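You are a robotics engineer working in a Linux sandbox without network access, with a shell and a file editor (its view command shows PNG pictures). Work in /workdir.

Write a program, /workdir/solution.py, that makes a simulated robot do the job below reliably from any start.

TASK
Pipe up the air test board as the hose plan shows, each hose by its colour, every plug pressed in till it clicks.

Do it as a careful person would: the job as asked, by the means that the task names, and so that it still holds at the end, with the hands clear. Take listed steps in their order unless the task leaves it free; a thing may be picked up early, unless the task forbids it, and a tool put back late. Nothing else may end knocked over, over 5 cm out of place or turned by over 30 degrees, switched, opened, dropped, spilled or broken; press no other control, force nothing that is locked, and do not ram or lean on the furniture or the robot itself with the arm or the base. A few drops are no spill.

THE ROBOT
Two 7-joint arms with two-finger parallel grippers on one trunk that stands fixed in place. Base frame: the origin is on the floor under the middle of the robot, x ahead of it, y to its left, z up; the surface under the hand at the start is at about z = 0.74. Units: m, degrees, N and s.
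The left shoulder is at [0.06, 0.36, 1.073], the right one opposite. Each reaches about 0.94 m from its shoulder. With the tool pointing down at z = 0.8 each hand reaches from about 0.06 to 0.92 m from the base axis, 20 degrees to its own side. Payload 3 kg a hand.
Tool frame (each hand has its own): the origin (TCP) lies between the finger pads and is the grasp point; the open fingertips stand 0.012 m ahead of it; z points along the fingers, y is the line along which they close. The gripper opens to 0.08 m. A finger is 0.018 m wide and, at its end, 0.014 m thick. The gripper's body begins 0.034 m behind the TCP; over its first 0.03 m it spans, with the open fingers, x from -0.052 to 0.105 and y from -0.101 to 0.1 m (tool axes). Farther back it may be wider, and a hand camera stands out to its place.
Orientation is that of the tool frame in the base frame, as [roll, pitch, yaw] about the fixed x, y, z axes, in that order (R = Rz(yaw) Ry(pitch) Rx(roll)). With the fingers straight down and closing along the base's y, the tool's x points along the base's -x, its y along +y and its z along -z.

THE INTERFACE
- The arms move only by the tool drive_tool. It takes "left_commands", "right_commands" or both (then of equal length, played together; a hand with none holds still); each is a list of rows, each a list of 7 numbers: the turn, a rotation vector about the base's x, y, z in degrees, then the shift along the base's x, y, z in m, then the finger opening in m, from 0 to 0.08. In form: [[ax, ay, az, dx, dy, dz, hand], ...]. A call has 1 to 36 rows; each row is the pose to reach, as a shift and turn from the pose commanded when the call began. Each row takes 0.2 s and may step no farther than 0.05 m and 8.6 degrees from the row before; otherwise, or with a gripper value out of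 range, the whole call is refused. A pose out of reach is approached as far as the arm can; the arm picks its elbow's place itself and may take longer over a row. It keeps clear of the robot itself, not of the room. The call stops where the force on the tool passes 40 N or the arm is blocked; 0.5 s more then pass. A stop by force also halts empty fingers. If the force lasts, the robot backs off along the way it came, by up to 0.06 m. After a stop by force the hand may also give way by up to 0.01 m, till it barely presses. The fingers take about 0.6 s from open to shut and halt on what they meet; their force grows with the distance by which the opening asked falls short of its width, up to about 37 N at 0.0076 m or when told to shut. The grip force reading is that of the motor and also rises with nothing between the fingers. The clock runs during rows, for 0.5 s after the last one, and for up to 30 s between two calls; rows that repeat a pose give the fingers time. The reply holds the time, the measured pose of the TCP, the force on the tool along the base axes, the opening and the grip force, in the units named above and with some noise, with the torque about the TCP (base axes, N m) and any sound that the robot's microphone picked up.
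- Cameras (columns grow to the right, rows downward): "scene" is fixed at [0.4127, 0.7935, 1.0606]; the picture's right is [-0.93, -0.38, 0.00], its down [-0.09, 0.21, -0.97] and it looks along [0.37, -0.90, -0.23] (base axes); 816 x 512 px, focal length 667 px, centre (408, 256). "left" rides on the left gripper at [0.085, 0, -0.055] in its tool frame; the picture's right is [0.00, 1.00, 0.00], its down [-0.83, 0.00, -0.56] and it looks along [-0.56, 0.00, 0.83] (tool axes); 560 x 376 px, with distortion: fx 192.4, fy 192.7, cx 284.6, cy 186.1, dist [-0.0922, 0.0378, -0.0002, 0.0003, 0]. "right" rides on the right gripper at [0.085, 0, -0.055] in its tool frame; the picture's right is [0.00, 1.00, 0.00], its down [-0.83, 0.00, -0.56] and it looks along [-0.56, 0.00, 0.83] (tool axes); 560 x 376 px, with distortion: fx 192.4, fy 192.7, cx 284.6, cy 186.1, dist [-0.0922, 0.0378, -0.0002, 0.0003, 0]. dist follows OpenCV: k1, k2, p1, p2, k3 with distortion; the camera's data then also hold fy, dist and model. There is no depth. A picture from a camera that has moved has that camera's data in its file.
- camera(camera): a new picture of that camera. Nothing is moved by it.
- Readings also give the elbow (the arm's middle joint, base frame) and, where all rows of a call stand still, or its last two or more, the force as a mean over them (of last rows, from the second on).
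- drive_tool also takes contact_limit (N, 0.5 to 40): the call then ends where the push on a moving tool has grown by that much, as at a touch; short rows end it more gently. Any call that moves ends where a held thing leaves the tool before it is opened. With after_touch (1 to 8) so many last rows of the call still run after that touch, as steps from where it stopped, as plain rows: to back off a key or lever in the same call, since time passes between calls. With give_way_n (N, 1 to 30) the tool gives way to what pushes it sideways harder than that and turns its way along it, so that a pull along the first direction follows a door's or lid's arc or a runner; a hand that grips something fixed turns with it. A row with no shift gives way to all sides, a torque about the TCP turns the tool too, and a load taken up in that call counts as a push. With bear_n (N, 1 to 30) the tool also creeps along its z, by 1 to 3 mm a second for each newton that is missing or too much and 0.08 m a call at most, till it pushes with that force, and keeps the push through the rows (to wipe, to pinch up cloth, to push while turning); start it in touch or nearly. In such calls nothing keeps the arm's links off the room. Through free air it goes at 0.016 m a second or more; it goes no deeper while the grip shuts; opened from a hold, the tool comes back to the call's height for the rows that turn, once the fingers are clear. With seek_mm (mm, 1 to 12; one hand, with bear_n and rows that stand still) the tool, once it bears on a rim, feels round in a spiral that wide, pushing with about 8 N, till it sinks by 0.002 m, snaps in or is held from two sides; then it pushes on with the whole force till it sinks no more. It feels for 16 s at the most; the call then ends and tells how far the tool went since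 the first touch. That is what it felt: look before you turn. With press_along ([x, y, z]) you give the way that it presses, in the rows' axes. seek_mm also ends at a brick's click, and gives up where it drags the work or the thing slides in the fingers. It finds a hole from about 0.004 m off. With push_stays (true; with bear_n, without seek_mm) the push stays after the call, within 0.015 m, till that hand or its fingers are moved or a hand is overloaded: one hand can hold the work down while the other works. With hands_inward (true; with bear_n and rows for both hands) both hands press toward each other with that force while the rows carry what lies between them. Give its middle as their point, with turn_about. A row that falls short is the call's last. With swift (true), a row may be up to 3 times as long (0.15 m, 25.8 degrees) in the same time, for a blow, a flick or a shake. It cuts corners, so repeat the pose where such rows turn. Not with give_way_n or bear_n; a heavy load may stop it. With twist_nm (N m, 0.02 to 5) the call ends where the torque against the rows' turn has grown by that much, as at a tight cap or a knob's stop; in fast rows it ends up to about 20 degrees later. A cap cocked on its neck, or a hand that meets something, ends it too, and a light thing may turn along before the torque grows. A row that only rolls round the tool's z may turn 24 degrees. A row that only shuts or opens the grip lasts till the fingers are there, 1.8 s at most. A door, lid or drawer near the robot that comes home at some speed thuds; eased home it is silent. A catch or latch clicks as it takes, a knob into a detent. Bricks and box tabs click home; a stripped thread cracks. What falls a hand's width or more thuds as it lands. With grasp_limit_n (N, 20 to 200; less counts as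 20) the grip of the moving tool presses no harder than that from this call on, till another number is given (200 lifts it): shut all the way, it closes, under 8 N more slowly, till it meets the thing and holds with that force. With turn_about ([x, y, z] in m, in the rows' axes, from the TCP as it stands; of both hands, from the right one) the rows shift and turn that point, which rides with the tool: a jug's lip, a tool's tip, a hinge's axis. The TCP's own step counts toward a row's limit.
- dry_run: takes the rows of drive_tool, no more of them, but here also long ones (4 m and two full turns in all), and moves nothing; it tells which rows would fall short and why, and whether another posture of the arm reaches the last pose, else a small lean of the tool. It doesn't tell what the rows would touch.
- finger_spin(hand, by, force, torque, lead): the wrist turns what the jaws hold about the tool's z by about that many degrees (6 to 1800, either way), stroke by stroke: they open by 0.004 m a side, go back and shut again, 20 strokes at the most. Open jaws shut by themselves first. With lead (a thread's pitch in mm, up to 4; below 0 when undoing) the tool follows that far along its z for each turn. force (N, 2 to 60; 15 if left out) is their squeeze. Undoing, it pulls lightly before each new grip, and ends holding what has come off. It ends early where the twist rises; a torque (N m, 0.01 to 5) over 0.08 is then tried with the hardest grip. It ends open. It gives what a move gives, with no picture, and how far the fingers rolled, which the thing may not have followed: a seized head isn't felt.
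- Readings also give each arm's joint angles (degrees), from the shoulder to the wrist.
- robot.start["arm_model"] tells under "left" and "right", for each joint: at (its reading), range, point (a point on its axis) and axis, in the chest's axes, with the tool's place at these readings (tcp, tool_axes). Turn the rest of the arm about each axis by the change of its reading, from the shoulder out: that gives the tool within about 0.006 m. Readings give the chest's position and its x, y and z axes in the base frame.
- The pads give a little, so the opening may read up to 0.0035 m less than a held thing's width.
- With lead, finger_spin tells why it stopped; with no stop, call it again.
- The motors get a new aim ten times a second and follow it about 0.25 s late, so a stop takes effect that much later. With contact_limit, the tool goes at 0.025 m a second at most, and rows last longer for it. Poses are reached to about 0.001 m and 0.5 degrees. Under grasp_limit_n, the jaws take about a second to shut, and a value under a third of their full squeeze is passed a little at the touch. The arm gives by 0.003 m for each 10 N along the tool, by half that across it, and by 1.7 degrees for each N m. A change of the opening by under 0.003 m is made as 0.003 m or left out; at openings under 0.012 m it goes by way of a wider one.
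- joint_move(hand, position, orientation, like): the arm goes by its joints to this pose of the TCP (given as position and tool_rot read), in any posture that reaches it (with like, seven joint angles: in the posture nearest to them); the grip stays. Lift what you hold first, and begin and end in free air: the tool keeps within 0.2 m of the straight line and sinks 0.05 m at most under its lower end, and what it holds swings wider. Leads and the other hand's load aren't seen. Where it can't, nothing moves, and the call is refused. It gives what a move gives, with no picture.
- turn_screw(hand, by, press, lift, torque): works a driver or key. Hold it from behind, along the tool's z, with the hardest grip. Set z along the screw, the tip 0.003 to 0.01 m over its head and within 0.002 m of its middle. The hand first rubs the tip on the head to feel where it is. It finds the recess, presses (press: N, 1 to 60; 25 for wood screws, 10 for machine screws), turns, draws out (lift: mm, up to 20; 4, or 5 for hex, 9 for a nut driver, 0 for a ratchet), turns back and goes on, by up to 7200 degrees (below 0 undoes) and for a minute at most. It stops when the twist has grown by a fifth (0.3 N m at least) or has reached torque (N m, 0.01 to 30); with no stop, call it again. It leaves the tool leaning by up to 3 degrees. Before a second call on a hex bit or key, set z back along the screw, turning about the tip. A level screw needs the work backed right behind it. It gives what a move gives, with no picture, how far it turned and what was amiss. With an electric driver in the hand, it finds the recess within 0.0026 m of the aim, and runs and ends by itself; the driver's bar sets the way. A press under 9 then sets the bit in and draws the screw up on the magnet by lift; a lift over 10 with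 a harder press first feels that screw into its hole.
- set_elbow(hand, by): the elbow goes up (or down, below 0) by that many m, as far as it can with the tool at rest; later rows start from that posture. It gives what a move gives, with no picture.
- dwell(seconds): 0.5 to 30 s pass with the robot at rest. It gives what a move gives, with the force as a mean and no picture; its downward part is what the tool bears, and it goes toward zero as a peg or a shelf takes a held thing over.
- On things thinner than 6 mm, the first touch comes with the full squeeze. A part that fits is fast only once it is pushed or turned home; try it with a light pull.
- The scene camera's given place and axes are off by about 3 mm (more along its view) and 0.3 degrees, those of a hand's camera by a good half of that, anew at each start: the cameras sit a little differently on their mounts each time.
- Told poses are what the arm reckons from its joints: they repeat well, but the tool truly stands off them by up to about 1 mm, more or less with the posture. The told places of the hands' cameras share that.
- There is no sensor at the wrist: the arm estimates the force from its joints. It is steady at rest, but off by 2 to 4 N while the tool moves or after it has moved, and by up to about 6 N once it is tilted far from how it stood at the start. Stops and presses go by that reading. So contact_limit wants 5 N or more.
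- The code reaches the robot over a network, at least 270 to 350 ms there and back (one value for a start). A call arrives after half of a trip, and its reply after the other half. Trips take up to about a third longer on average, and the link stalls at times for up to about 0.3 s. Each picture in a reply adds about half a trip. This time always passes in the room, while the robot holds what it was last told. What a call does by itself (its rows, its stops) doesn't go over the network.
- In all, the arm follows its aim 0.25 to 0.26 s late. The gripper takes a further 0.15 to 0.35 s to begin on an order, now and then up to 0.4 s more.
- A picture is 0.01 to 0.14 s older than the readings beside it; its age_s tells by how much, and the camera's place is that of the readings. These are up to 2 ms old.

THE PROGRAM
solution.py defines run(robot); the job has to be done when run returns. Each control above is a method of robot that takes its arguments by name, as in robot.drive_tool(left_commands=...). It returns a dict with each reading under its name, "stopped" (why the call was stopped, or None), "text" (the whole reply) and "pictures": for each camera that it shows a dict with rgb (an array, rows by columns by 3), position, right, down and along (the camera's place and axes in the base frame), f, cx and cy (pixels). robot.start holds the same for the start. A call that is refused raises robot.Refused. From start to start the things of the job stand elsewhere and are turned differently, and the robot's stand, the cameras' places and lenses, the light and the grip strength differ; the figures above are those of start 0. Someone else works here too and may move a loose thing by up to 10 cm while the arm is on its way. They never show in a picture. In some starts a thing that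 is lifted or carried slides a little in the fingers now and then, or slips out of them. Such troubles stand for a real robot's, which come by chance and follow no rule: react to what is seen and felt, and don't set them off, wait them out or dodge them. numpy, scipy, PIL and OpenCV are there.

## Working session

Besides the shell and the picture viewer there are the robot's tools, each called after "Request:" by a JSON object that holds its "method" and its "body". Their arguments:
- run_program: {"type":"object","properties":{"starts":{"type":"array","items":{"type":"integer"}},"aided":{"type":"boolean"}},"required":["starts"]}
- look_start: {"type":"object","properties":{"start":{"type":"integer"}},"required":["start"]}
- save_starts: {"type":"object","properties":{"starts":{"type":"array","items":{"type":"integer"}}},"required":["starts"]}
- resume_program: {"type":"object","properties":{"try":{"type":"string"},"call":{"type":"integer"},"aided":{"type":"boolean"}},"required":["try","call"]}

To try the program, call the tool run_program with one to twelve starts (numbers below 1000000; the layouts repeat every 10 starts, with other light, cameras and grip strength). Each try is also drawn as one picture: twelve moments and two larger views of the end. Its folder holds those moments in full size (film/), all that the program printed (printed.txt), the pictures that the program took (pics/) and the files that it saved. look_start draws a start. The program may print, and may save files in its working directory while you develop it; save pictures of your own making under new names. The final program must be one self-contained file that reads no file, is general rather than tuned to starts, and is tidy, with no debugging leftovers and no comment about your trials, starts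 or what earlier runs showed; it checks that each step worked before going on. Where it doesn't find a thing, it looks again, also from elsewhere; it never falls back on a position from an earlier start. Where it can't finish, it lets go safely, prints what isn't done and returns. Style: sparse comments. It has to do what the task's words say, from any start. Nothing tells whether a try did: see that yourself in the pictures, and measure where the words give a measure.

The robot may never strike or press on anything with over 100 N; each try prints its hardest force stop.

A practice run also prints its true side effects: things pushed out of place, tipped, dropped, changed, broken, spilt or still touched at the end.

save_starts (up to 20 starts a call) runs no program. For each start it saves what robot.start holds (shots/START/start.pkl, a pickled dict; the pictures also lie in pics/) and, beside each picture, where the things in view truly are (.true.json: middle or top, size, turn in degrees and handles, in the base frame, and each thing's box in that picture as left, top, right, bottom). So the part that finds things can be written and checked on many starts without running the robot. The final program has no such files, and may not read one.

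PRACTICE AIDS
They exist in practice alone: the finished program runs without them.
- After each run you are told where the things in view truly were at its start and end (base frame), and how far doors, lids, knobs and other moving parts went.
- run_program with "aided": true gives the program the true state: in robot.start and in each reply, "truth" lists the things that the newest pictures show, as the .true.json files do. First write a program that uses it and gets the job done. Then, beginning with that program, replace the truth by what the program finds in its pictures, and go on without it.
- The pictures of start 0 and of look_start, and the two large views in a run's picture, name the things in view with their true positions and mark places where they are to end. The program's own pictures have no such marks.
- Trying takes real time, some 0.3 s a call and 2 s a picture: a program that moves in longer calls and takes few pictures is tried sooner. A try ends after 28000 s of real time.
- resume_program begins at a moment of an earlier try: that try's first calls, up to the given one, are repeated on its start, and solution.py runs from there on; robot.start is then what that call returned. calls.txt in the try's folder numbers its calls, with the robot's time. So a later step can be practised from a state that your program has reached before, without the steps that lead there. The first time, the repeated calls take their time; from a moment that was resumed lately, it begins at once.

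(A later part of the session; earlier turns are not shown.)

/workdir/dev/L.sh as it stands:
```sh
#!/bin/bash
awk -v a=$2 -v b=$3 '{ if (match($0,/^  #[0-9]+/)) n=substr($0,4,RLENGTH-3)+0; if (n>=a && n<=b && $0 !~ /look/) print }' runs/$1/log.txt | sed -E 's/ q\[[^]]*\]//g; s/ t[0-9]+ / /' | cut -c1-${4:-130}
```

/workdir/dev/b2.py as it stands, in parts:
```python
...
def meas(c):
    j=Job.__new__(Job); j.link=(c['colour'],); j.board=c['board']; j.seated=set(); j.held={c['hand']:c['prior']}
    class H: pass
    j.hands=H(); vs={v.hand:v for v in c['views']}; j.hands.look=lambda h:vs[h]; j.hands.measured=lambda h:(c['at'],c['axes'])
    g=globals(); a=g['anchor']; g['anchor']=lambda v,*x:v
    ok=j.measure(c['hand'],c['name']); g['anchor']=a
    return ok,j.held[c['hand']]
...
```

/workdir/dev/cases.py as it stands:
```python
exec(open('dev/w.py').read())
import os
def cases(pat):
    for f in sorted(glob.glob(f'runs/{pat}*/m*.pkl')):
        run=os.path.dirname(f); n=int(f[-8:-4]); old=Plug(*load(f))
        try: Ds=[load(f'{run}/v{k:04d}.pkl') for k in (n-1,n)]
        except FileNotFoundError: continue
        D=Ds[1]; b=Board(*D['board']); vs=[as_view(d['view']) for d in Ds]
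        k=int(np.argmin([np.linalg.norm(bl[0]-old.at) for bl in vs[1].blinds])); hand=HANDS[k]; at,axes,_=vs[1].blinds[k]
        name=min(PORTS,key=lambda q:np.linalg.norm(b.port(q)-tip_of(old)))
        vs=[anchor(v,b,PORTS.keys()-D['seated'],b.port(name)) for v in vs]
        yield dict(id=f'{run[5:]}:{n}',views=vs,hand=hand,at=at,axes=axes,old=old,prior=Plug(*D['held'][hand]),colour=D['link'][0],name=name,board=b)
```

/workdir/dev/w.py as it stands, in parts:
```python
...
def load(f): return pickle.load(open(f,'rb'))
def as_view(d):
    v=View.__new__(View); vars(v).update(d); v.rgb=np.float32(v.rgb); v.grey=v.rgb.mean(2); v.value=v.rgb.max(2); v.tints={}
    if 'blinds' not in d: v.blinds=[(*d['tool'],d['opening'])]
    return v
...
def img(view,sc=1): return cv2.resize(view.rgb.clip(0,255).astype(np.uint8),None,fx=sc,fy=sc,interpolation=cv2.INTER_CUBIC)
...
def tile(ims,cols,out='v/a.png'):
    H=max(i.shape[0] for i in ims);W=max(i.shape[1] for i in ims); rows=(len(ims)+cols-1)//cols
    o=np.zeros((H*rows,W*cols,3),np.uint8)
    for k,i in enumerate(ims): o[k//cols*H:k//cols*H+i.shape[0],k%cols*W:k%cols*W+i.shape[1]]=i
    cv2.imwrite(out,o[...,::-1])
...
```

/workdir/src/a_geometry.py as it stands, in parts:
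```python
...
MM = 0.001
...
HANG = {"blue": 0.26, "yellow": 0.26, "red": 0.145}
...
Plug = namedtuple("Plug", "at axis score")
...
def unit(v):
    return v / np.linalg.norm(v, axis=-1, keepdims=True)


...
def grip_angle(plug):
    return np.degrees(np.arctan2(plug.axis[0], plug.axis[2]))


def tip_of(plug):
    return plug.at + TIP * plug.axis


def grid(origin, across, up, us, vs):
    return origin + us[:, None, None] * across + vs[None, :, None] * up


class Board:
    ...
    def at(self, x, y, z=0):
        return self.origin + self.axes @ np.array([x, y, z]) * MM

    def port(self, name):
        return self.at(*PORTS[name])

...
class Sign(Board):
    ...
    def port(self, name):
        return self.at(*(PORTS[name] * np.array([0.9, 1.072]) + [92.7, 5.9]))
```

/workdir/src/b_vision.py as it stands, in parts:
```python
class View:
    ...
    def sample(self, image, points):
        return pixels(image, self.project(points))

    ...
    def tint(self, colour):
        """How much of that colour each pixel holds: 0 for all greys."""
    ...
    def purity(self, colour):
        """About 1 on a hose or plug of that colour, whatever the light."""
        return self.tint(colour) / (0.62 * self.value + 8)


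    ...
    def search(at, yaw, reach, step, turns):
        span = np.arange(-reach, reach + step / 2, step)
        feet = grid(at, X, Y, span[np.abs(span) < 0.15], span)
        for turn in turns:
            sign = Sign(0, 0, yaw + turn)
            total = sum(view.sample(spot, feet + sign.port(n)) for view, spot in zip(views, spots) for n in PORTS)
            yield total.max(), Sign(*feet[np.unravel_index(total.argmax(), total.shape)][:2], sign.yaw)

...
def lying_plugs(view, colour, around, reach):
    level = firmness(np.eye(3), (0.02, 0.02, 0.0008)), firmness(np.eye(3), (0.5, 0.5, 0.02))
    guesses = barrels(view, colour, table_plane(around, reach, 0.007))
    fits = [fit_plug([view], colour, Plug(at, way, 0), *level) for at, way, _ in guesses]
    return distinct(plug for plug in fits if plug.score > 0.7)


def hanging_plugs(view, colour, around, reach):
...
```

View /workdir/v/a.png

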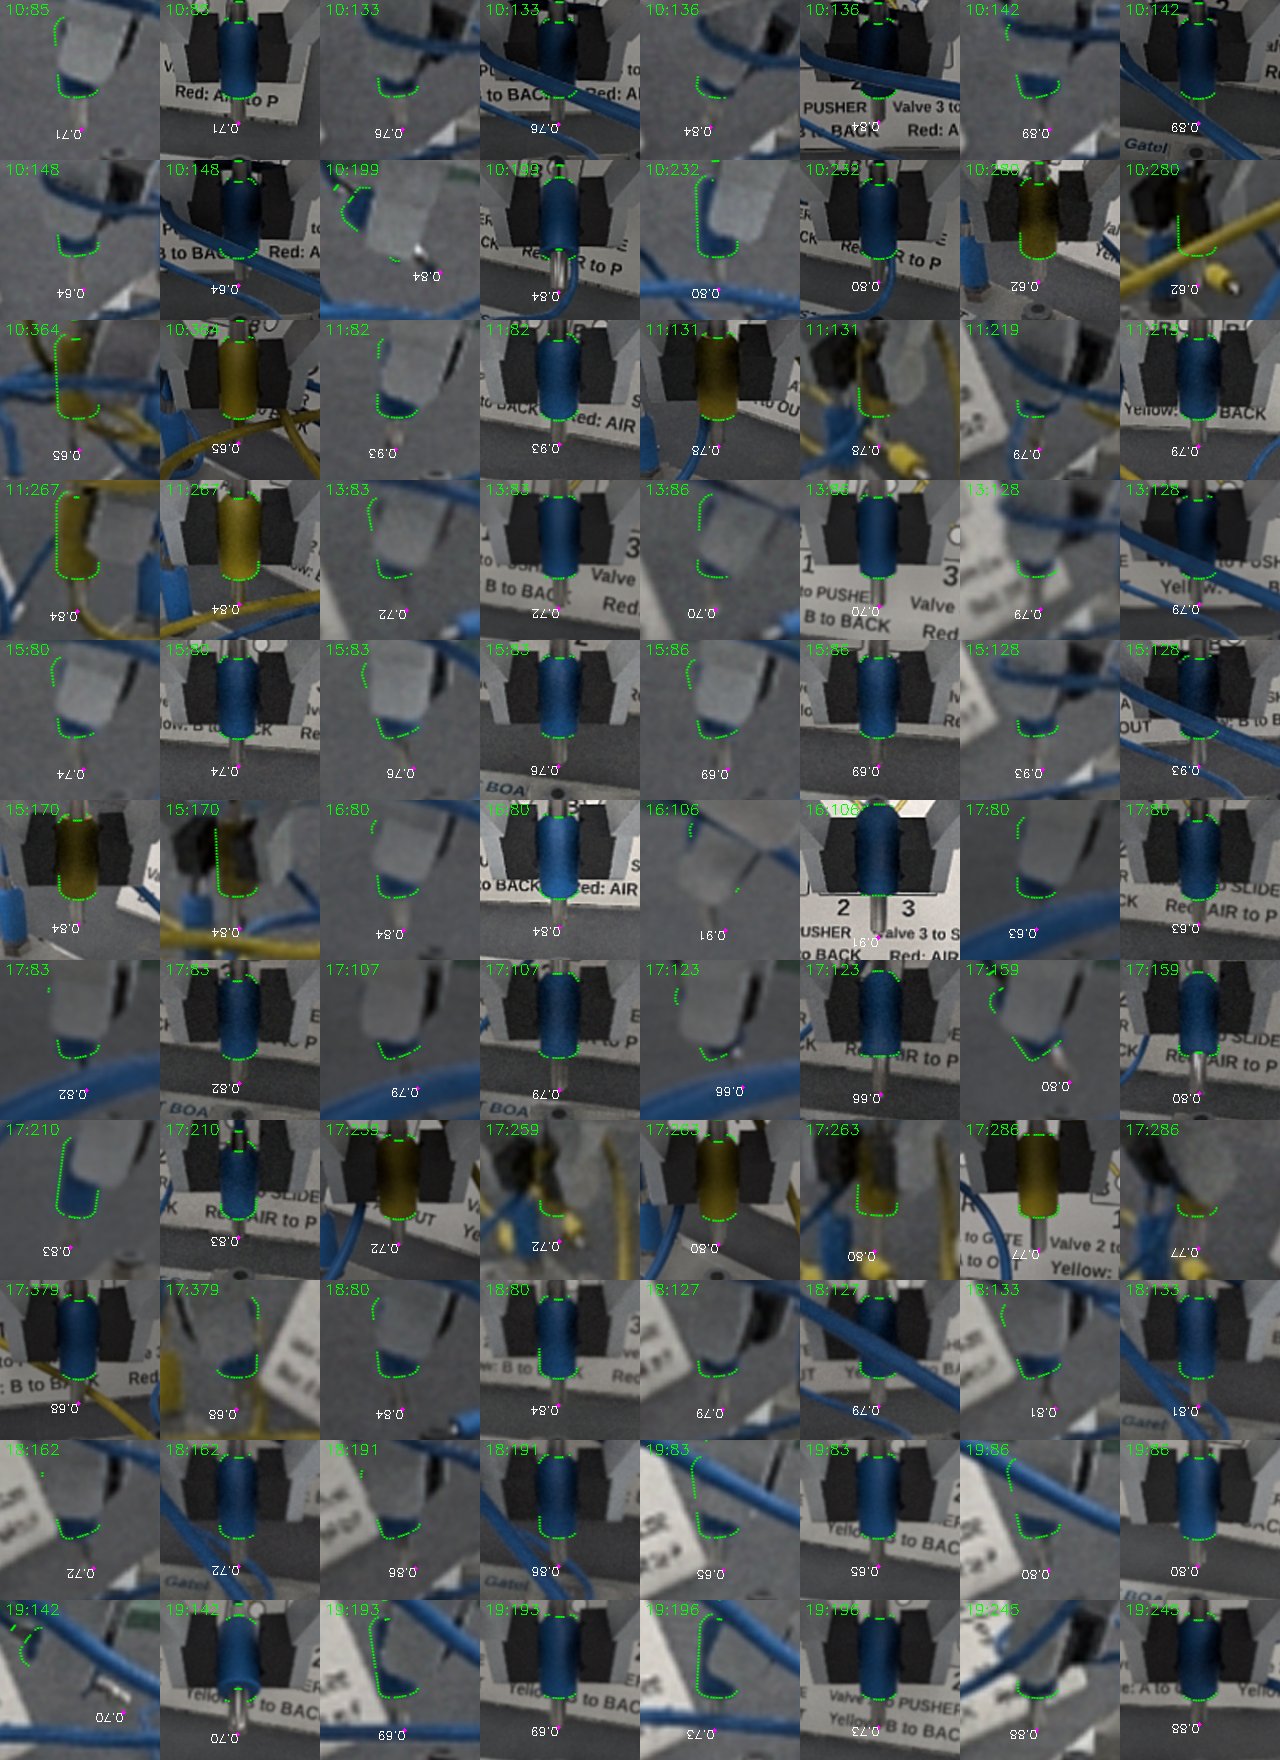

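```bash
cd /workdir && python3 dev/b2.py 020 35 90 | cut -c10- | awk '{printf "%s\n",$0}' | sed -E 's/ +/ /g' | head -70; head -30 dev/u3.py; grep -l "lying_plugs" dev/*.py
```

```text
10:34 1 A prior 45 old 45.3 [16.87 -0.16 29.31] 0.76 new 1 46.3 [17.17 -0.3 28.77] 0.85
10:44 GATE OUT prior 47 old 43.7 [14. -0.91 30.88] 0.63 new 1 46.1 [14.82 -0.45 29.8 ] 0.75
10:74 2 A prior 45 old 43.6 [14.84 -0.32 31.51] 0.78 new 1 42.8 [14.58 -0.45 31.65] 0.79
10:123 3 A prior 47 old 44.9 [15.57 -0.34 30.3 ] 0.76 new 1 46.3 [15.85 -0.66 29.63] 0.80
10:189 2 A prior 47 old 47.4 [15.49 -0.24 28.18] 0.61 new 1 46.4 [15.17 -1.09 28.65] 0.59
10:222 2 A prior 47 old 44.5 [17.22 0.2 31.11] 0.66 new 1 44.9 [17.28 0.2 30.85] 0.65
10:270 1 B prior 45 old 45.0 [15.37 0.17 30.01] 0.83 new 1 44.2 [15.27 0.15 30.11] 0.89
10:312 2 B prior 45 old 44.0 [14.58 -0.58 29.8 ] 0.72 new 1 43.2 [14.27 -0.84 29.9 ] 0.74
10:322 PUSHER BACK prior 47 old 44.2 [14.64 0.07 29.48] 0.64 new 1 45.4 [16.08 0.3 28.04] 0.81
10:354 3 B prior 45 old 42.6 [14.67 -1.01 30.51] 0.57 new 1 41.7 [14.01 -1.36 30.56] 0.64
10:394 AIR prior 45 old 43.0 [12.14 -0.65 29.29] 0.87 new 1 45.5 [12.21 -0.73 29.04] 0.75
10:404 P prior 47 old 41.0 [14.71 0. 31.02] 0.85 new 1 41.2 [14.7 0.37 30.8 ] 0.77
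11:33 1 A prior 47 old 43.9 [16.22 -1.19 30.03] 0.69 new 1 43.1 [16.07 -0.72 30.15] 0.89
11:42 GATE OUT prior 45 old 46.1 [16.73 0.37 29.18] 0.87 new 1 46.4 [17.02 0.23 28.85] 0.93
11:72 2 A prior 47 old 45.0 [14.02 -0.42 30.25] 0.60 new 1 45.5 [14.09 -0.55 30.17] 0.68
11:121 1 B prior 47 old 46.5 [18.3 0.15 28.72] 0.75 new 1 46.1 [18.27 0.41 28.57] 0.77
11:168 2 B prior 45 old 45.5 [15.24 0.44 29.13] 0.68 new 1 46.4 [15.25 -0.08 28.64] 0.65
11:178 PUSHER BACK prior 47 old 44.9 [15.42 0.2 29.21] 0.79 new 1 45.2 [15.48 0.31 28.93] 0.87
11:209 3 A prior 47 old 47.0 [16.19 0. 28.03] 1.00 new 1 44.7 [15.3 -0.13 31.23] 0.47
11:256 3 B prior 47 old 42.1 [11.58 0.27 31.87] 0.65 new 1 42.8 [11.96 0.93 31.71] 0.55
11:297 AIR prior 45 old 45.2 [14.88 0. 30.02] 0.98 new 1 42.2 [14.19 -0.27 30.71] 0.89
11:307 P prior 47 old 42.9 [15.79 0.33 30.43] 0.83 new 1 43.6 [16. 0.38 30.03] 0.81
13:33 1 A prior 45 old 48.5 [16.84 -0.13 28.59] 0.63 new 1 44.3 [15.9 0.78 30.13] 0.71
13:43 GATE OUT prior 47 old 43.3 [14.53 0.4 29.64] 0.69 new 1 46.4 [15.53 -0.05 27.74] 0.71
13:73 2 A prior 45 old 43.6 [15.49 -0.12 30.44] 0.64 new 1 42.3 [14.99 -0.77 30.81] 0.80
13:118 3 A prior 47 old 43.4 [14.49 -0.46 30.43] 0.71 new 1 43.4 [14.7 -0.4 30.24] 0.77
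13:160 1 B prior 45 old 47.6 [16.64 -0.3 28.64] 0.68 new 1 45.6 [16.36 -0.01 29.21] 0.72
15:32 1 A prior 45 old 43.2 [15.44 -0.82 30.99] 0.75 new 1 41.9 [14.82 -0.09 31.3 ] 0.84
15:41 GATE OUT prior 47 old 41.6 [13.32 -0.65 30.96] 0.53 new 1 43.5 [13.99 -1.34 30.04] 0.72
15:70 2 A prior 45 old 41.7 [14.35 -0.74 29.8 ] 0.61 new 1 42.2 [14.42 -0.93 29.66] 0.63
15:118 3 A prior 47 old 45.7 [16.46 -1.1 28.55] 0.62 new 1 45.0 [16.28 -1.66 28.92] 0.68
15:160 1 B prior 47 old 47.5 [14.79 0.52 28.15] 0.84 new 1 48.7 [15.07 0.26 27.6 ] 0.87
15:199 2 B prior 47 old 41.5 [15.82 -1.31 32.29] 0.51 new 1 40.9 [15.63 -1.45 32.53] 0.54
15:209 PUSHER BACK prior 45 old 43.4 [15.67 -0.77 30.47] 0.54 new 1 43.6 [15.63 -0.44 30.46] 0.50
15:226 PUSHER BACK prior 43 old 57.1 [22.05 -1.03 26.17] 0.61 new 1 57.6 [20.86 -0.23 24.39] 0.72
16:32 1 A prior 45 old 46.1 [18.11 -0.02 29.44] 0.86 new 1 46.2 [18.16 0.17 29.27] 0.93
16:41 GATE OUT prior 47 old 43.8 [14.5 0.07 32.28] 0.77 new 1 43.5 [14.49 0.28 32.15] 0.82
16:70 2 A prior 45 old 44.3 [14.42 -1.24 29.2 ] 0.73 new 1 43.1 [14.06 -1.67 29.68] 0.89
17:34 1 A prior 47 old 46.0 [16.55 0.31 29.27] 0.71 new 1 43.5 [16.07 0.58 29.9 ] 0.76
17:43 GATE OUT prior 45 old 42.7 [14.9 0.47 30.11] 0.66 new 1 43.1 [15.26 0.28 29.82] 0.88
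17:71 2 A prior 47 old 43.4 [13. 0.15 31.6 ] 0.55 new 1 43.6 [12.5 -1.51 31.05] 0.65
17:149 2 A prior 47 old 43.3 [16.96 0.37 30.55] 0.61 new 1 42.6 [16.68 -0.41 31.31] 0.65
17:200 2 A prior 47 old 41.7 [15.99 0.42 30.8 ] 0.64 new 1 42.9 [16.59 0.02 30.99] 0.71
17:249 1 B prior 47 old 43.5 [14.13 2.24 29.95] 0.57 new 1 43.7 [14.18 2.26 29.83] 0.78
17:322 2 B prior 45 old 43.3 [15.14 -0.05 29.22] 0.77 new 1 42.2 [14.75 -0.33 29.43] 0.75
17:332 PUSHER BACK prior 47 old 47.6 [13.08 2.49 31.85] 0.81 new 1 46.9 [12.61 2.86 31.96] 0.87
17:363 3 A prior 45 old 48.9 [17.18 0.35 27.31] 0.72 new 1 42.6 [16.08 1. 29.15] 0.77
18:32 1 A prior 45 old 44.2 [15.87 -1.07 31.05] 0.67 new 1 44.6 [16.19 -1.41 30.91] 0.78
18:41 GATE OUT prior 47 old 43.8 [13.39 0.36 30.64] 0.67 new 1 43.3 [13.32 -0.5 30.53] 0.76
18:70 2 A prior 45 old 40.4 [13.06 -0.75 31.87] 0.59 new 1 41.5 [13.45 -0.8 31.79] 0.70
18:116 3 A prior 47 old 42.3 [12.86 -1.11 31.66] 0.63 new 1 42.7 [12.83 -1.26 31.45] 0.75
19:34 1 A prior 47 old 43.4 [13.9 -0.57 31.23] 0.78 new 1 42.9 [13.62 0.54 31.46] 0.85
19:43 GATE OUT prior 45 old 43.5 [15.02 0.18 31.13] 0.83 new 1 44.2 [15.38 -0.07 30.57] 0.83
19:72 2 A prior 47 old 41.2 [12.64 0.04 32.89] 0.72 new 1 41.8 [12.68 -0.29 32.7 ] 0.82
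19:132 2 A prior 47 old 45.3 [16.49 0.34 31.08] 0.59 new 1 46.3 [16.73 0.09 30.74] 0.76
19:183 2 A prior 47 old 43.5 [16.48 0.37 31. ] 0.68 new 1 43.1 [16.36 -0.3 31.03] 0.77
19:234 3 A prior 47 old 42.8 [13.16 0.38 30.68] 0.73 new 1 41.9 [12.89 -0.46 30.99] 0.74
exec(open('dev/u2.py').read().split("tiles=[]\nfor c")[0])
lev=firmness(np.eye(3),(0.02,0.02,0.002)),firmness(np.eye(3),(0.5,0.5,0.02))
from scipy.spatial import ConvexHull
x=np.array([6.4,8.9,6.9,-14,-17,4.0,0.0])
def rims(x): return np.array(((9.5,x[0]),(x[1],x[2]),(x[3],x[2]),(x[4],x[5])))*MM
Q=[p for c,p in P]
for it in range(4):
    RIMS=rims(x); obs=[]
    Q=[fit_plug(vs,c,q,*lev) for (c,p),q in zip(P,Q)]
    for i,((c,p),q) in enumerate(zip(P,Q)):
        for k,v in enumerate(vs):
            if not v.sees(q.at) or np.linalg.norm(v.at-q.at)>0.22 or (k==11 and c=='red'): continue
            pts,n=outline(v,q.at,q.axis)
            if len(pts)<40: continue
            uv=v.project(pts); off,sh=find_edges(v,c,uv,n,2.0); m=sh>0.25
            obs.append((i,v,(uv+n*off[:,None])[m]))
    a=np.linspace(0,2*np.pi,60,endpoint=False)[:,None]
    def res(y):
        out=[]
        for k,(i,v,e) in enumerate(obs):
            d=y[7+5*i:12+5*i]; at=Q[i].at+d[:3]*MM; ax=unit(Q[i].axis+d[3]*0.01*Z+d[4]*0.01*np.cross(Z,Q[i].axis)); u=unit(np.cross(ax,Z)); ring=np.cos(a)*u+np.sin(a)*np.cross(u,ax)
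            H=ConvexHull(v.project(np.concatenate([at+t*ax+r*ring for t,r in rims(y)]))+y[37+2*k:39+2*k]).equations
            out.append((e@H[:,:2].T+H[:,2]).max(1)-y[6])
        return np.r_[np.concatenate(out),y[37:]*1.0]
    r=least_squares(res,np.r_[x,np.zeros(30+2*len(obs))],loss='soft_l1',f_scale=0.2,diff_step=None,max_nfev=8); x=r.x[:7]; print(x,np.median(abs(r.fun)),len(r.fun))
for q in Q: print(q.at*1000,q.score)
dev/u1.py
dev/w4.py
dev/w6.py
```

```bash
cd /workdir && cat > dev/b3.py <<'EOF'
__name__='x'; exec(open('dev/b2.py').read())
import re
rows=[]
for pat in sys.argv[1].split(','):
 for c in cases(pat):
    run,n=c['id'].split(':'); L=open(f'runs/{run}/log.txt').read().split('\n'); i=[k for k,l in enumerate(L) if l.startswith(f'  #{n} look')][0]
    if not L[i+2].startswith('enter'): continue
    j=i+3
    while j<len(L) and L[j].startswith('  #'): j+=1
    if not L[j].startswith('press') or j-i>4: continue
    e=j+1
    while e<len(L) and L[e].startswith('  '): e+=1
    if not any('snap' in l for l in L[j:e]): continue
    def pos(l): 
        m=re.search(r' [lr] \[(.*?)\] y(\S+) l(\S+)',l); return np.array(m[1].split(),float)/1000
    ok,p=meas(c); o=Plug((c['old'].at-c['at'])@c['axes'],c['old'].axis@c['axes'],0)
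    y=c['axes'][:,1]; true=(c['board'].port(c['name'])-pos(L[j+1]))@y
    rows.append((grip_angle(p),1000*(tip_of(o)[1]-true),1000*(tip_of(p)[1]-true),1000*true,p.score))
r=np.array(rows); print(len(r)); print('mean',r.mean(0),'std',r.std(0),'max',np.abs(r).max(0)); print(np.sort(r[:,2])); print(np.sort(r[:,4])[:12])
EOF
python3 dev/b3.py 020,019
```

```text
99
mean [38.02  0.08 -0.03 -0.04  0.78] std [11.48  0.5   0.63  0.68  0.1 ] max [49.95  2.    2.15  1.88  1.  ]
[-1.72 -1.41 -1.21 -1.11 -0.94 -0.81 -0.8  -0.72 -0.7  -0.61 -0.6  -0.59 -0.59 -0.59 -0.58 -0.55 -0.54 -0.54 -0.51 -0.51 -0.49 -0.48 -0.47 -0.47 -0.47 -0.45 -0.44 -0.44
 -0.38 -0.38 -0.36 -0.35 -0.35 -0.34 -0.34 -0.31 -0.3  -0.3  -0.29 -0.27 -0.26 -0.25 -0.25 -0.24 -0.23 -0.21 -0.17 -0.14 -0.13 -0.13 -0.09 -0.06 -0.06 -0.05 -0.05 -0.04
 -0.04 -0.01 -0.01  0.    0.01  0.02  0.03  0.03  0.06  0.06  0.06  0.06  0.17  0.23  0.3   0.33  0.34  0.35  0.35  0.35  0.47  0.49  0.53  0.55  0.62  0.64  0.65  0.65
  0.73  0.74  0.75  0.8   0.8   0.86  0.88  0.94  0.98  0.99  1.05  1.18  1.34  1.46  2.15]
[0.47 0.54 0.55 0.59 0.59 0.62 0.63 0.64 0.64 0.65 0.65 0.65]
```

```bash
cd /workdir && python3 - <<'EOF'
s=open('dev/b3.py').read()
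s=s.replace("    rows.append((grip_angle(p),","""    v=[v for v in c['views'] if v.hand==c['hand']][0]; w=c['at']+c['axes']@p.at; ax=c['axes']@p.axis; t=np.arange(-12,12.1,0.25)*MM
    G=grid(w,ax,y,np.arange(-14,8)*MM,t); ex=[]
    for im,lo,hi in ((v.purity(c['colour']),0.3,0.6),):
        m=((v.sample(im,G)-lo)/(hi-lo)).clip(0,1); ex.append(1000*(p.at[1]+np.median((m@t)/(m.sum(1)+1e-6))-true))
    m=v.sample(v.tint(c['colour']),G); m=(m/(m.max(1,keepdims=True)+1e-6)*4-0.4).clip(0,1);ex.append(1000*(p.at[1]+np.median((m@t)/(m.sum(1)+1e-6))-true))
    rows.append((grip_angle(p),""").replace("1000*true,p.score))","1000*true,p.score,1000*(p.at[1]-true),*ex))").replace("print(np.sort(r[:,2])); print(np.sort(r[:,4])[:12])","print(np.sort(r[:,6])[[0,1,2,3,-4,-3,-2,-1]])")
open('dev/b4.py','w').write(s)
EOF
python3 dev/b4.py 020,019
```

```text
99
mean [38.02  0.08 -0.03 -0.04  0.78 -0.13  0.21  0.23] std [11.48  0.5   0.63  0.68  0.1   0.55  0.4   0.43] max [49.95  2.    2.15  1.88  1.    1.64  1.28  1.36]
[-0.67 -0.58 -0.57 -0.57  0.94  0.97  1.13  1.28]
```

```bash
cd /workdir && cat > dev/b5.py <<'EOF'
exec(open('dev/w.py').read())
old={}; exec(''.join(open(f).read() for f in sorted(glob.glob('v/src_020/[a-e]_*.py'))),old)
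def oview(d):
    v=old['View'].__new__(old['View']); vars(v).update(vars(as_view(d))); return v
R={'fetch':[],'catch':[]}
for f in sorted(glob.glob('runs/020_start1[0157]/v*.pkl')):
    D=load(f)
    if D['step'] not in R: continue
    v,o=as_view(D['view']),oview(D['view']); c=D['link'][0]
    if D['step']=='fetch': a,b=old['lying_plugs'](o,c,v.at,0.3),lying_plugs(v,c,v.at,0.3)
    else:
        h=[x for x in v.blinds if x[0][2]>1.02]
        if not h: continue
        low=h[0][0]-HANG[c]*Z+0.045*unit(h[0][1][:,2]*[1,1,0]); a,b=old['hanging_plugs'](o,c,low,0.11),hanging_plugs(v,c,low,0.11)
    for p in a:
        q=min(b,key=lambda q:np.linalg.norm(q.at-p.at),default=None)
        if q is None or np.linalg.norm(q.at-p.at)>0.012: print(f[14:],D['step'],'lost',p.at,round(p.score,2),round(np.linalg.norm(p.at-v.at),2))
        else: R[D['step']].append((np.linalg.norm(q.at-p.at)*1000,np.degrees(np.linalg.norm(q.axis-p.axis)),p.score,q.score))
    for q in b:
        if all(np.linalg.norm(q.at-p.at)>0.012 for p in a): print(f[14:],D['step'],'new',q.at,round(q.score,2),round(np.linalg.norm(q.at-v.at),2))
for k,r in R.items(): print(k,len(r),np.percentile(r,[5,50,95],axis=0))
EOF
python3 dev/b5.py | tail -40
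```

```text
11/v0153.pkl fetch lost [ 0.8  -0.1   0.75] 0.71 0.3
15/v0101.pkl fetch lost [ 0.68 -0.03  0.75] 0.74 0.32
15/v0240.pkl catch new [0.65 0.27 0.94] 0.56 0.31
fetch 121 [[0.07 0.14 0.94 0.95]
 [0.38 0.89 1.   0.99]
 [0.69 1.84 1.   1.  ]]
catch 89 [[ 0.14  0.34  0.76  0.82]
 [ 0.7   2.28  1.    1.  ]
 [ 3.79 16.72  1.    1.  ]]
```

```bash
cd /workdir && cat > dev/see4.py <<'EOF'
# see4.py cols scale run:call ...  whole views, upright
exec(open('dev/w.py').read())
ims=[]; sc=float(sys.argv[2])
for a in sys.argv[3:]:
    run,n=a.split(':'); run=glob.glob('runs/'+run+'*')[0]; fs=sorted(f for f in glob.glob(run+'/v*.pkl') if int(f[-8:-4])>=int(n))
    D=load(fs[0]); v=as_view(D['view']); im=img(v,sc)[::-1,::-1].copy()
    cv2.putText(im,f"{run[9:]}:{int(fs[0][-8:-4])} {v.hand} {D['step']}",(4,14),0,0.5,(0,255,0),1); ims.append(im)
tile(ims,int(sys.argv[1]))
EOF
python3 dev/see4.py 3 0.8 020_start13:177 020_start15:238 020_start18:229 020_start19:257 020_start16:117 020_start16:122 020_start17:390 020_start18:240 020_start18:246; dev/L.sh 020_start13 175 182; dev/L.sh 020_start16 115 124
```

```text
  #175 gap342 room17 need0 r [655.4 -55.8 866.5] y10 l47 F[1 1 0] w12.9  heard: pop
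catch ['left'] after #175
  #176 gap322 room58 need0 r [ 654.8 -312.  1190. ] y70 l45 F[ 1  1 -1] w12.9 
  #177 gap151 room123 need0 l [ 667.6 -142.3  978. ] y-50 l47 F[-3 -1 -1] w49.9 
  #179 gap185 room123 need0 l [658.  -85.1 977.8] y-50 l47 F[-2  0 -1] w49.9 
  #181 gap134 room126 need0 l [ 597.3 -136.2  978.5] y-50 l47 F[0 0 0] w49.9 
back_off [] after #182
TROUBLE the free yellow plug was not seen
  #115 gap82 room311 need0 l [ 654.9  311.9 1190.3] y-70 l45 F[-1 -2  0] w12.3 r [ 637.1   53.5 1159.6] y80 l15 F[-1 -2 -1] w50.0 
catch ['right'] after #115
  #116 gap152 room148 need0 r [667.9 142.4 977. ] y50 l47 F[ 0 -3 -3] w50.0 
  #118 gap173 room131 need0 r [630.4 214.4 940.7] y50 l47 F[ 1 -4 -2] w50.0 
  #120 gap173 room131 need0 r [630.4 214.3 940.7] y50 l47 F[ 1 -4 -2] w50.0 
  #122 gap142 room119 need0 r [662.4 252.9 940.1] y50 l47 F[ 0 -4 -2] w36.0 
  #123 gap142 room119 need0 r [662.4 252.8 940. ] y50 l47 F[ 0 -4 -2] w0.0 
  #124 gap142 room119 need0 r [662.4 252.8 940. ] y50 l47 F[ 0 -4 -2] w24.1 
back_off [] after #124
TROUBLE the right hand missed its plugTraceback (most recent call last):
  File "/workdir/dev/see4.py", line 6, in <module>
    D=load(fs[0]); v=as_view(D['view']); im=img(v,sc)[::-1,::-1].copy()
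           ~~^^^
IndexError: list index out of range
```

View /workdir/v/a.png

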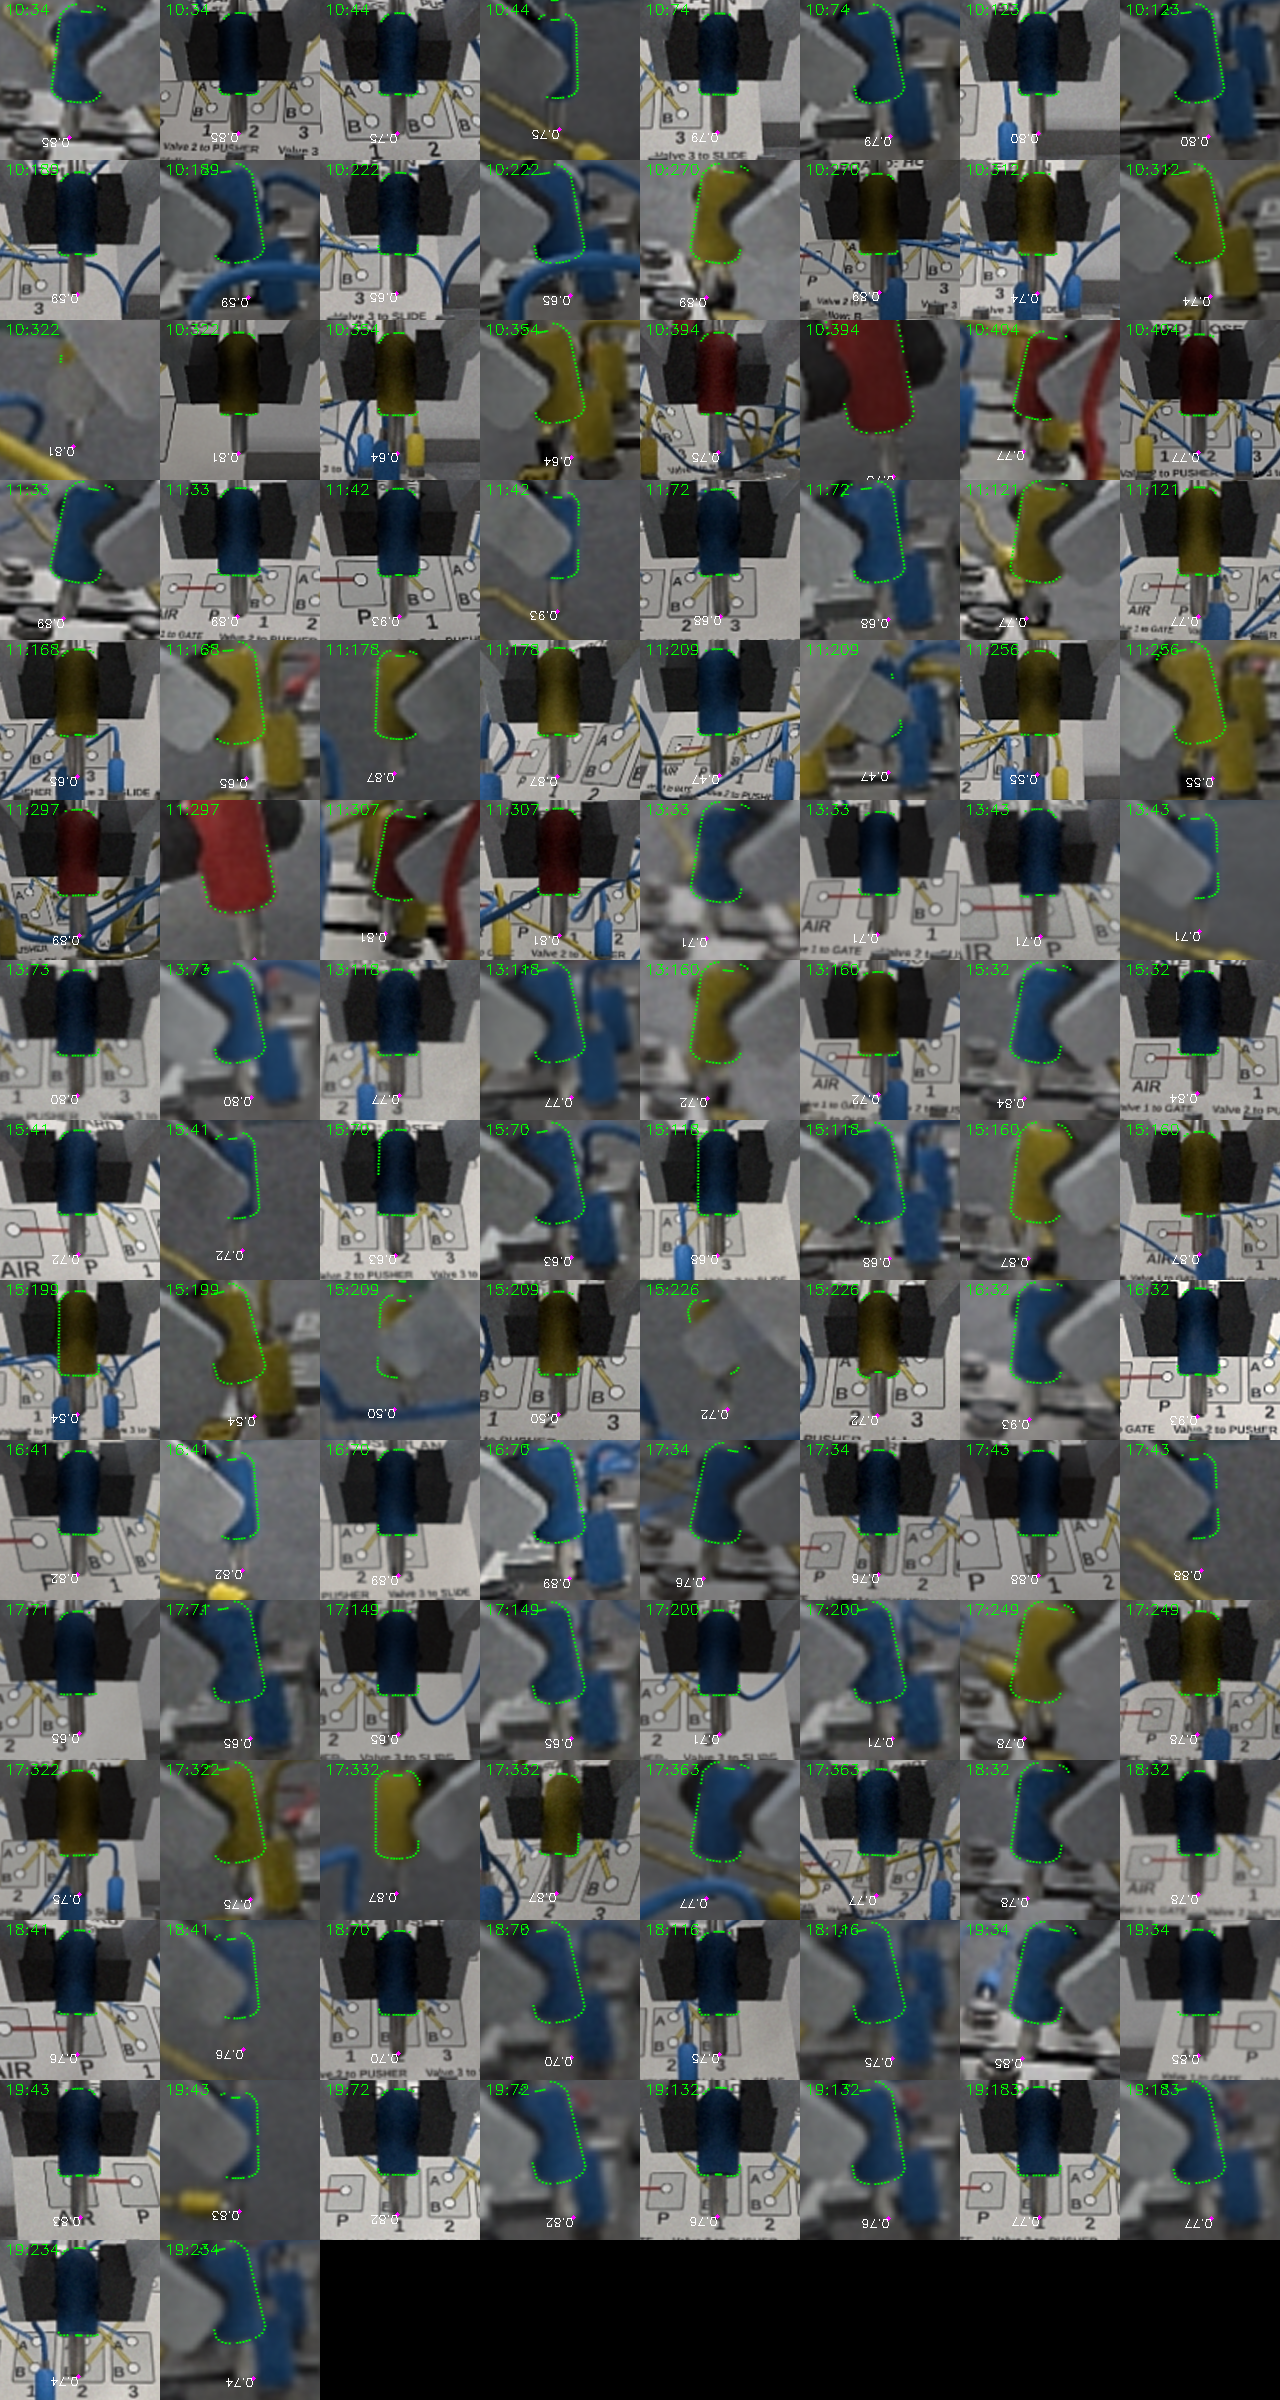

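```bash
cd /workdir && rm -f v/a.png; sed -i "s/    D=load(fs\[0\])/    if not fs: continue\n    D=load(fs[0])/" dev/see4.py; python3 dev/see4.py 3 0.75 020_start13:177 020_start15:238 020_start18:229 020_start19:257 020_start16:117 020_start16:121 020_start17:390 020_start18:240 020_start18:246
```

```text
(no output)
```

View /workdir/v/a.png

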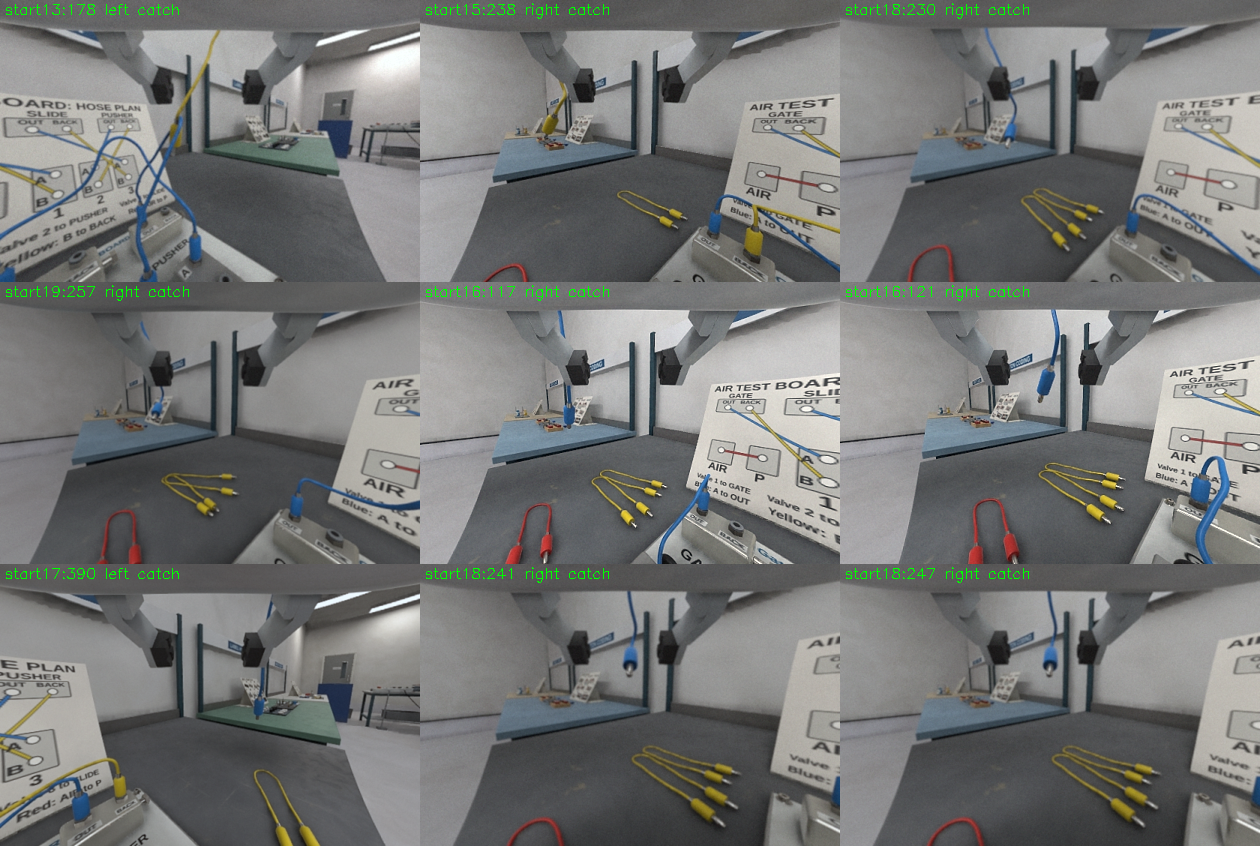

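```bash
cd /workdir && grep -A12 "pivot \['right'\] after #181" runs/020_start17/log.txt | sed -E 's/ q\[[^]]*\]//g' | cut -c1-260; grep -h "stopped" runs/019*/log.txt runs/020*/log.txt | sed -E 's/.*(stopped.*)/\1/' | cut -c1-140 | sort | uniq -c; dev/L.sh 020_start10 193 200; dev/L.sh 020_start19 135 143
```

```text
pivot ['right'] after #181
  #182 t428 gap18 room36 need263 l [774.5 242.  918.2] y-79 l32 F[ 1  0 -2] w12.9 r [724.5 112.7 846.4] y-0 l10 F[0 1 1] w12.3 
  #183 t431 gap13 room2 need209 r [699.8 112.8 818.1] y-0 l10 F[0 2 1] w0.0 stopped in row 11 (right hand): the held thing left the tool; the commanded pose is now the measured one
back_off [] after #183
TROUBLE a plug slipped in the fingers
  #184 t434 gap39 room13 need0 l [774.6 242.1 978.5] y-79 l32 F[ 1  2 -1] w12.9 r [699.5 112.5 877.5] y-0 l10 F[ 0  2 -1] w24.1 
  #185 t438 gap31 room59 need0 r [ 579.6 -460.3 1029.5] y0 l0 F[0 2 1] w24.1 
  #186 t441 gap31 room59 need0 r [ 580.1 -459.8 1030.7] y0 l0 F[0 1 2] w24.1 
catch ['right'] after #186
  #187 t446 gap581 room155 need0 l [ 654.9  312.3 1190.8] y-70 l45 F[ 2  0 -1] w12.9 
  #188 t452 gap152 room130 need0 r [667.3 142.5 977.5] y50 l47 F[0 1 3] w50.0 
  #189 look right
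  #190 t454 gap177 room111 need0 r [635.  233.1 921.6] y50 l47 F[0 2 2] w50.0 
      2 stopped in row 1 (right hand): the force on the tool passed its limit at 40 N (the readings are from after the stop); the commanded pose is 
      1 stopped in row 11 (right hand): the held thing left the tool; the commanded pose is now the measured one
      2 stopped in row 17 (right hand): the force on the tool passed its limit at 45 N (the readings are from after the stop); the commanded pose is
      1 stopped in row 27 (left hand): the force on the tool passed its limit at 149 N (the readings are from after the stop); the commanded pose is
      2 stopped in row 3 (left hand): the force on the tool passed its limit at 40 N (the readings are from after the stop); the commanded pose is n
      2 stopped in row 4 (right hand): the force on the tool passed its limit at 40 N (the readings are from after the stop); the commanded pose is 
      1 stopped in row 4 (right hand): the force on the tool passed its limit at 49 N (the readings are from after the stop); the commanded pose is 
      2 stopped in row 5 (right hand): the force on the tool passed its limit at 53 N (the readings are from after the stop); the commanded pose is 
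      2 stopped in row 7 (left hand): the force on the tool passed its limit at 43 N (the readings are from after the stop); the commanded pose is n
      2 stopped in row 8 (right hand): the force on the tool passed its limit at 40 N (the readings are from after the stop); the commanded pose is 
      2 stopped in row 8 (right hand): the force on the tool passed its limit at 43 N (the readings are from after the stop); the commanded pose is 
  #193 gap63 room4 need216 l [ 623.8 -102.2  900.7] y-5 l48 F[1 0 2] w23.9 
insert ['right', 'PUSHER OUT'] after #193
  #194 gap74 room101 need216 l [ 579.8  460.1 1029.4] y0 l0 F[-1 -1  1] w23.9 
  #195 gap74 room101 need216 l [ 579.7  459.7 1029.7] y0 l-0 F[-1  0  2] w23.9 
  #196 gap459 room43 need216 r [ 804.1 -158.   858.6] y20 l14 F[3 1 0] w12.8 
  #197 gap34 room65 need167 l [753.1  -8.6 917.7] y-60 l32 F[1 1 0] w79.7 
  measured True at [-3.4 -0.3 14.5] angle 46.2 side -0.2 tip [13.6 -0.4 30.7] score 0.58
back_off [] after #199
TROUBLE this grip does not suit port PUSHER OUT
  #200 gap34 room43 need186 l [753.5  -9.3 935.5] y-60 l32 F[1 1 2] w79.7 r [ 804.2 -158.2  877. ] y20 l14 F[ 2  2 -2] w12.8 
  #135 gap58 room-1 need216 l [ 695.7 -110.1  817.7] y-5 l45 F[-2 -2  2] w24.0 
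  #136 gap58 room5 need216 l [ 625.5 -103.1  907.1] y-5 l45 F[-2 -2  3] w24.0 
insert ['right', 'PUSHER OUT'] after #136
  #137 gap71 room103 need216 l [ 579.   459.7 1030.6] y-0 l0 F[-2  0  1] w24.0 
  #138 gap71 room103 need216 l [ 580.1  459.8 1030.8] y-0 l-0 F[0 1 1] w24.0 
  #139 gap453 room57 need216 r [ 804.4 -155.4  859.6] y10 l14 F[ 1 -2  0] w12.9 
  #140 gap33 room66 need167 l [753.   -3.2 917.2] y-60 l32 F[-2  1  1] w80.1 
  measured False at [-6.1  0.  15. ] angle 14.0 side 0.0 tip [-0.5  0.  37.8] score 1.00
enter ['right', 'PUSHER OUT'] after #142
  #143 gap30 room23 need165 r [ 803.8 -154.9  825.8] y10 l14 F[ 0 -2  0] w12.9 
press ['right', 'PUSHER OUT'] after #143
```

```bash
cd /workdir && rm -f v/a.png; python3 dev/see4.py 2 1.1 020_start10:147 020_start10:148 020_start17:262 020_start17:263; dev/L.sh 020_start10 156 162 110;  dev/L.sh 020_start17 271 276 110
```

```text
  #156 gap49 room3 need0 r [819.6 -35.5 845.4] y-5 l11 F[2 0 2] w6.0 
  #157 gap57 room-2 need0 r [818.2 -34.8 838.6] y-5 l12 F[ 0  0 15] w6.1  heard: snap
  #158 gap57 room-1 need0 r [817.2 -37.3 837. ] y-5 l11 F[ 0 -5  0] w23.3 
  #159 gap31 room9 need0 r [796.5 -56.7 924.3] y-5 l10 F[ 0 -5 -8] w19.0 stopped in row 8 (right hand): the fo
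back_off [] after #159
TROUBLE stopped in row 8 (right hand): the force on the tool passed its limit at 43 N (the readings are from a
  #160 gap53 room74 need0 l [753.4 120.7 917.5] y-60 l32 F[ 0 -1  0] w79.9 r [796.1 -57.7 924.2] y-6 l10 F[  0
  #161 gap91 room100 need0 l [ 580.4  460.9 1030. ] y-0 l-0 F[ 1 -2  0] w79.9 r [ 581.2 -453.8 1037.7] y-0 l0 
  #162 gap91 room100 need0 l [ 579.8  460.2 1030.2] y-0 l-0 F[ 2 -2  1] w79.9 r [ 581.2 -453.8 1037.6] y-0 l0 
  #271 gap34 room2 need0 l [818.8 148.5 844.8] y35 l5 F[ 0 -1  2] w5.6 
  #272 gap42 room-4 need0 l [818.6 148.2 842.6] y35 l5 F[-2 -1 21] w5.6 
  #273 gap42 room-4 need0 l [817.3 148.2 838. ] y35 l5 F[-3 -1  0] w5.6 stopped in row 3 (left hand): the forc
back_off [] after #273
TROUBLE stopped in row 3 (left hand): the force on the tool passed its limit at 40 N (the readings are from af
  #274 gap41 room2 need0 l [817.5 148.8 876.5] y35 l5 F[-1 -2 -3] w23.4 r [751.5  -6.6 957.5] y60 l32 F[0 4 1]
  #275 gap76 room56 need0 l [ 580.   460.7 1028.7] y0 l0 F[ 0  0 -2] w23.4 r [ 579.2 -460.6 1029.3] y-0 l0 F[-
  #276 gap76 room56 need0 l [ 580.1  460.1 1030.2] y-0 l0 F[1 0 0] w23.4 r [ 579.5 -460.2 1029.5] y-0 l0 F[-1 
```

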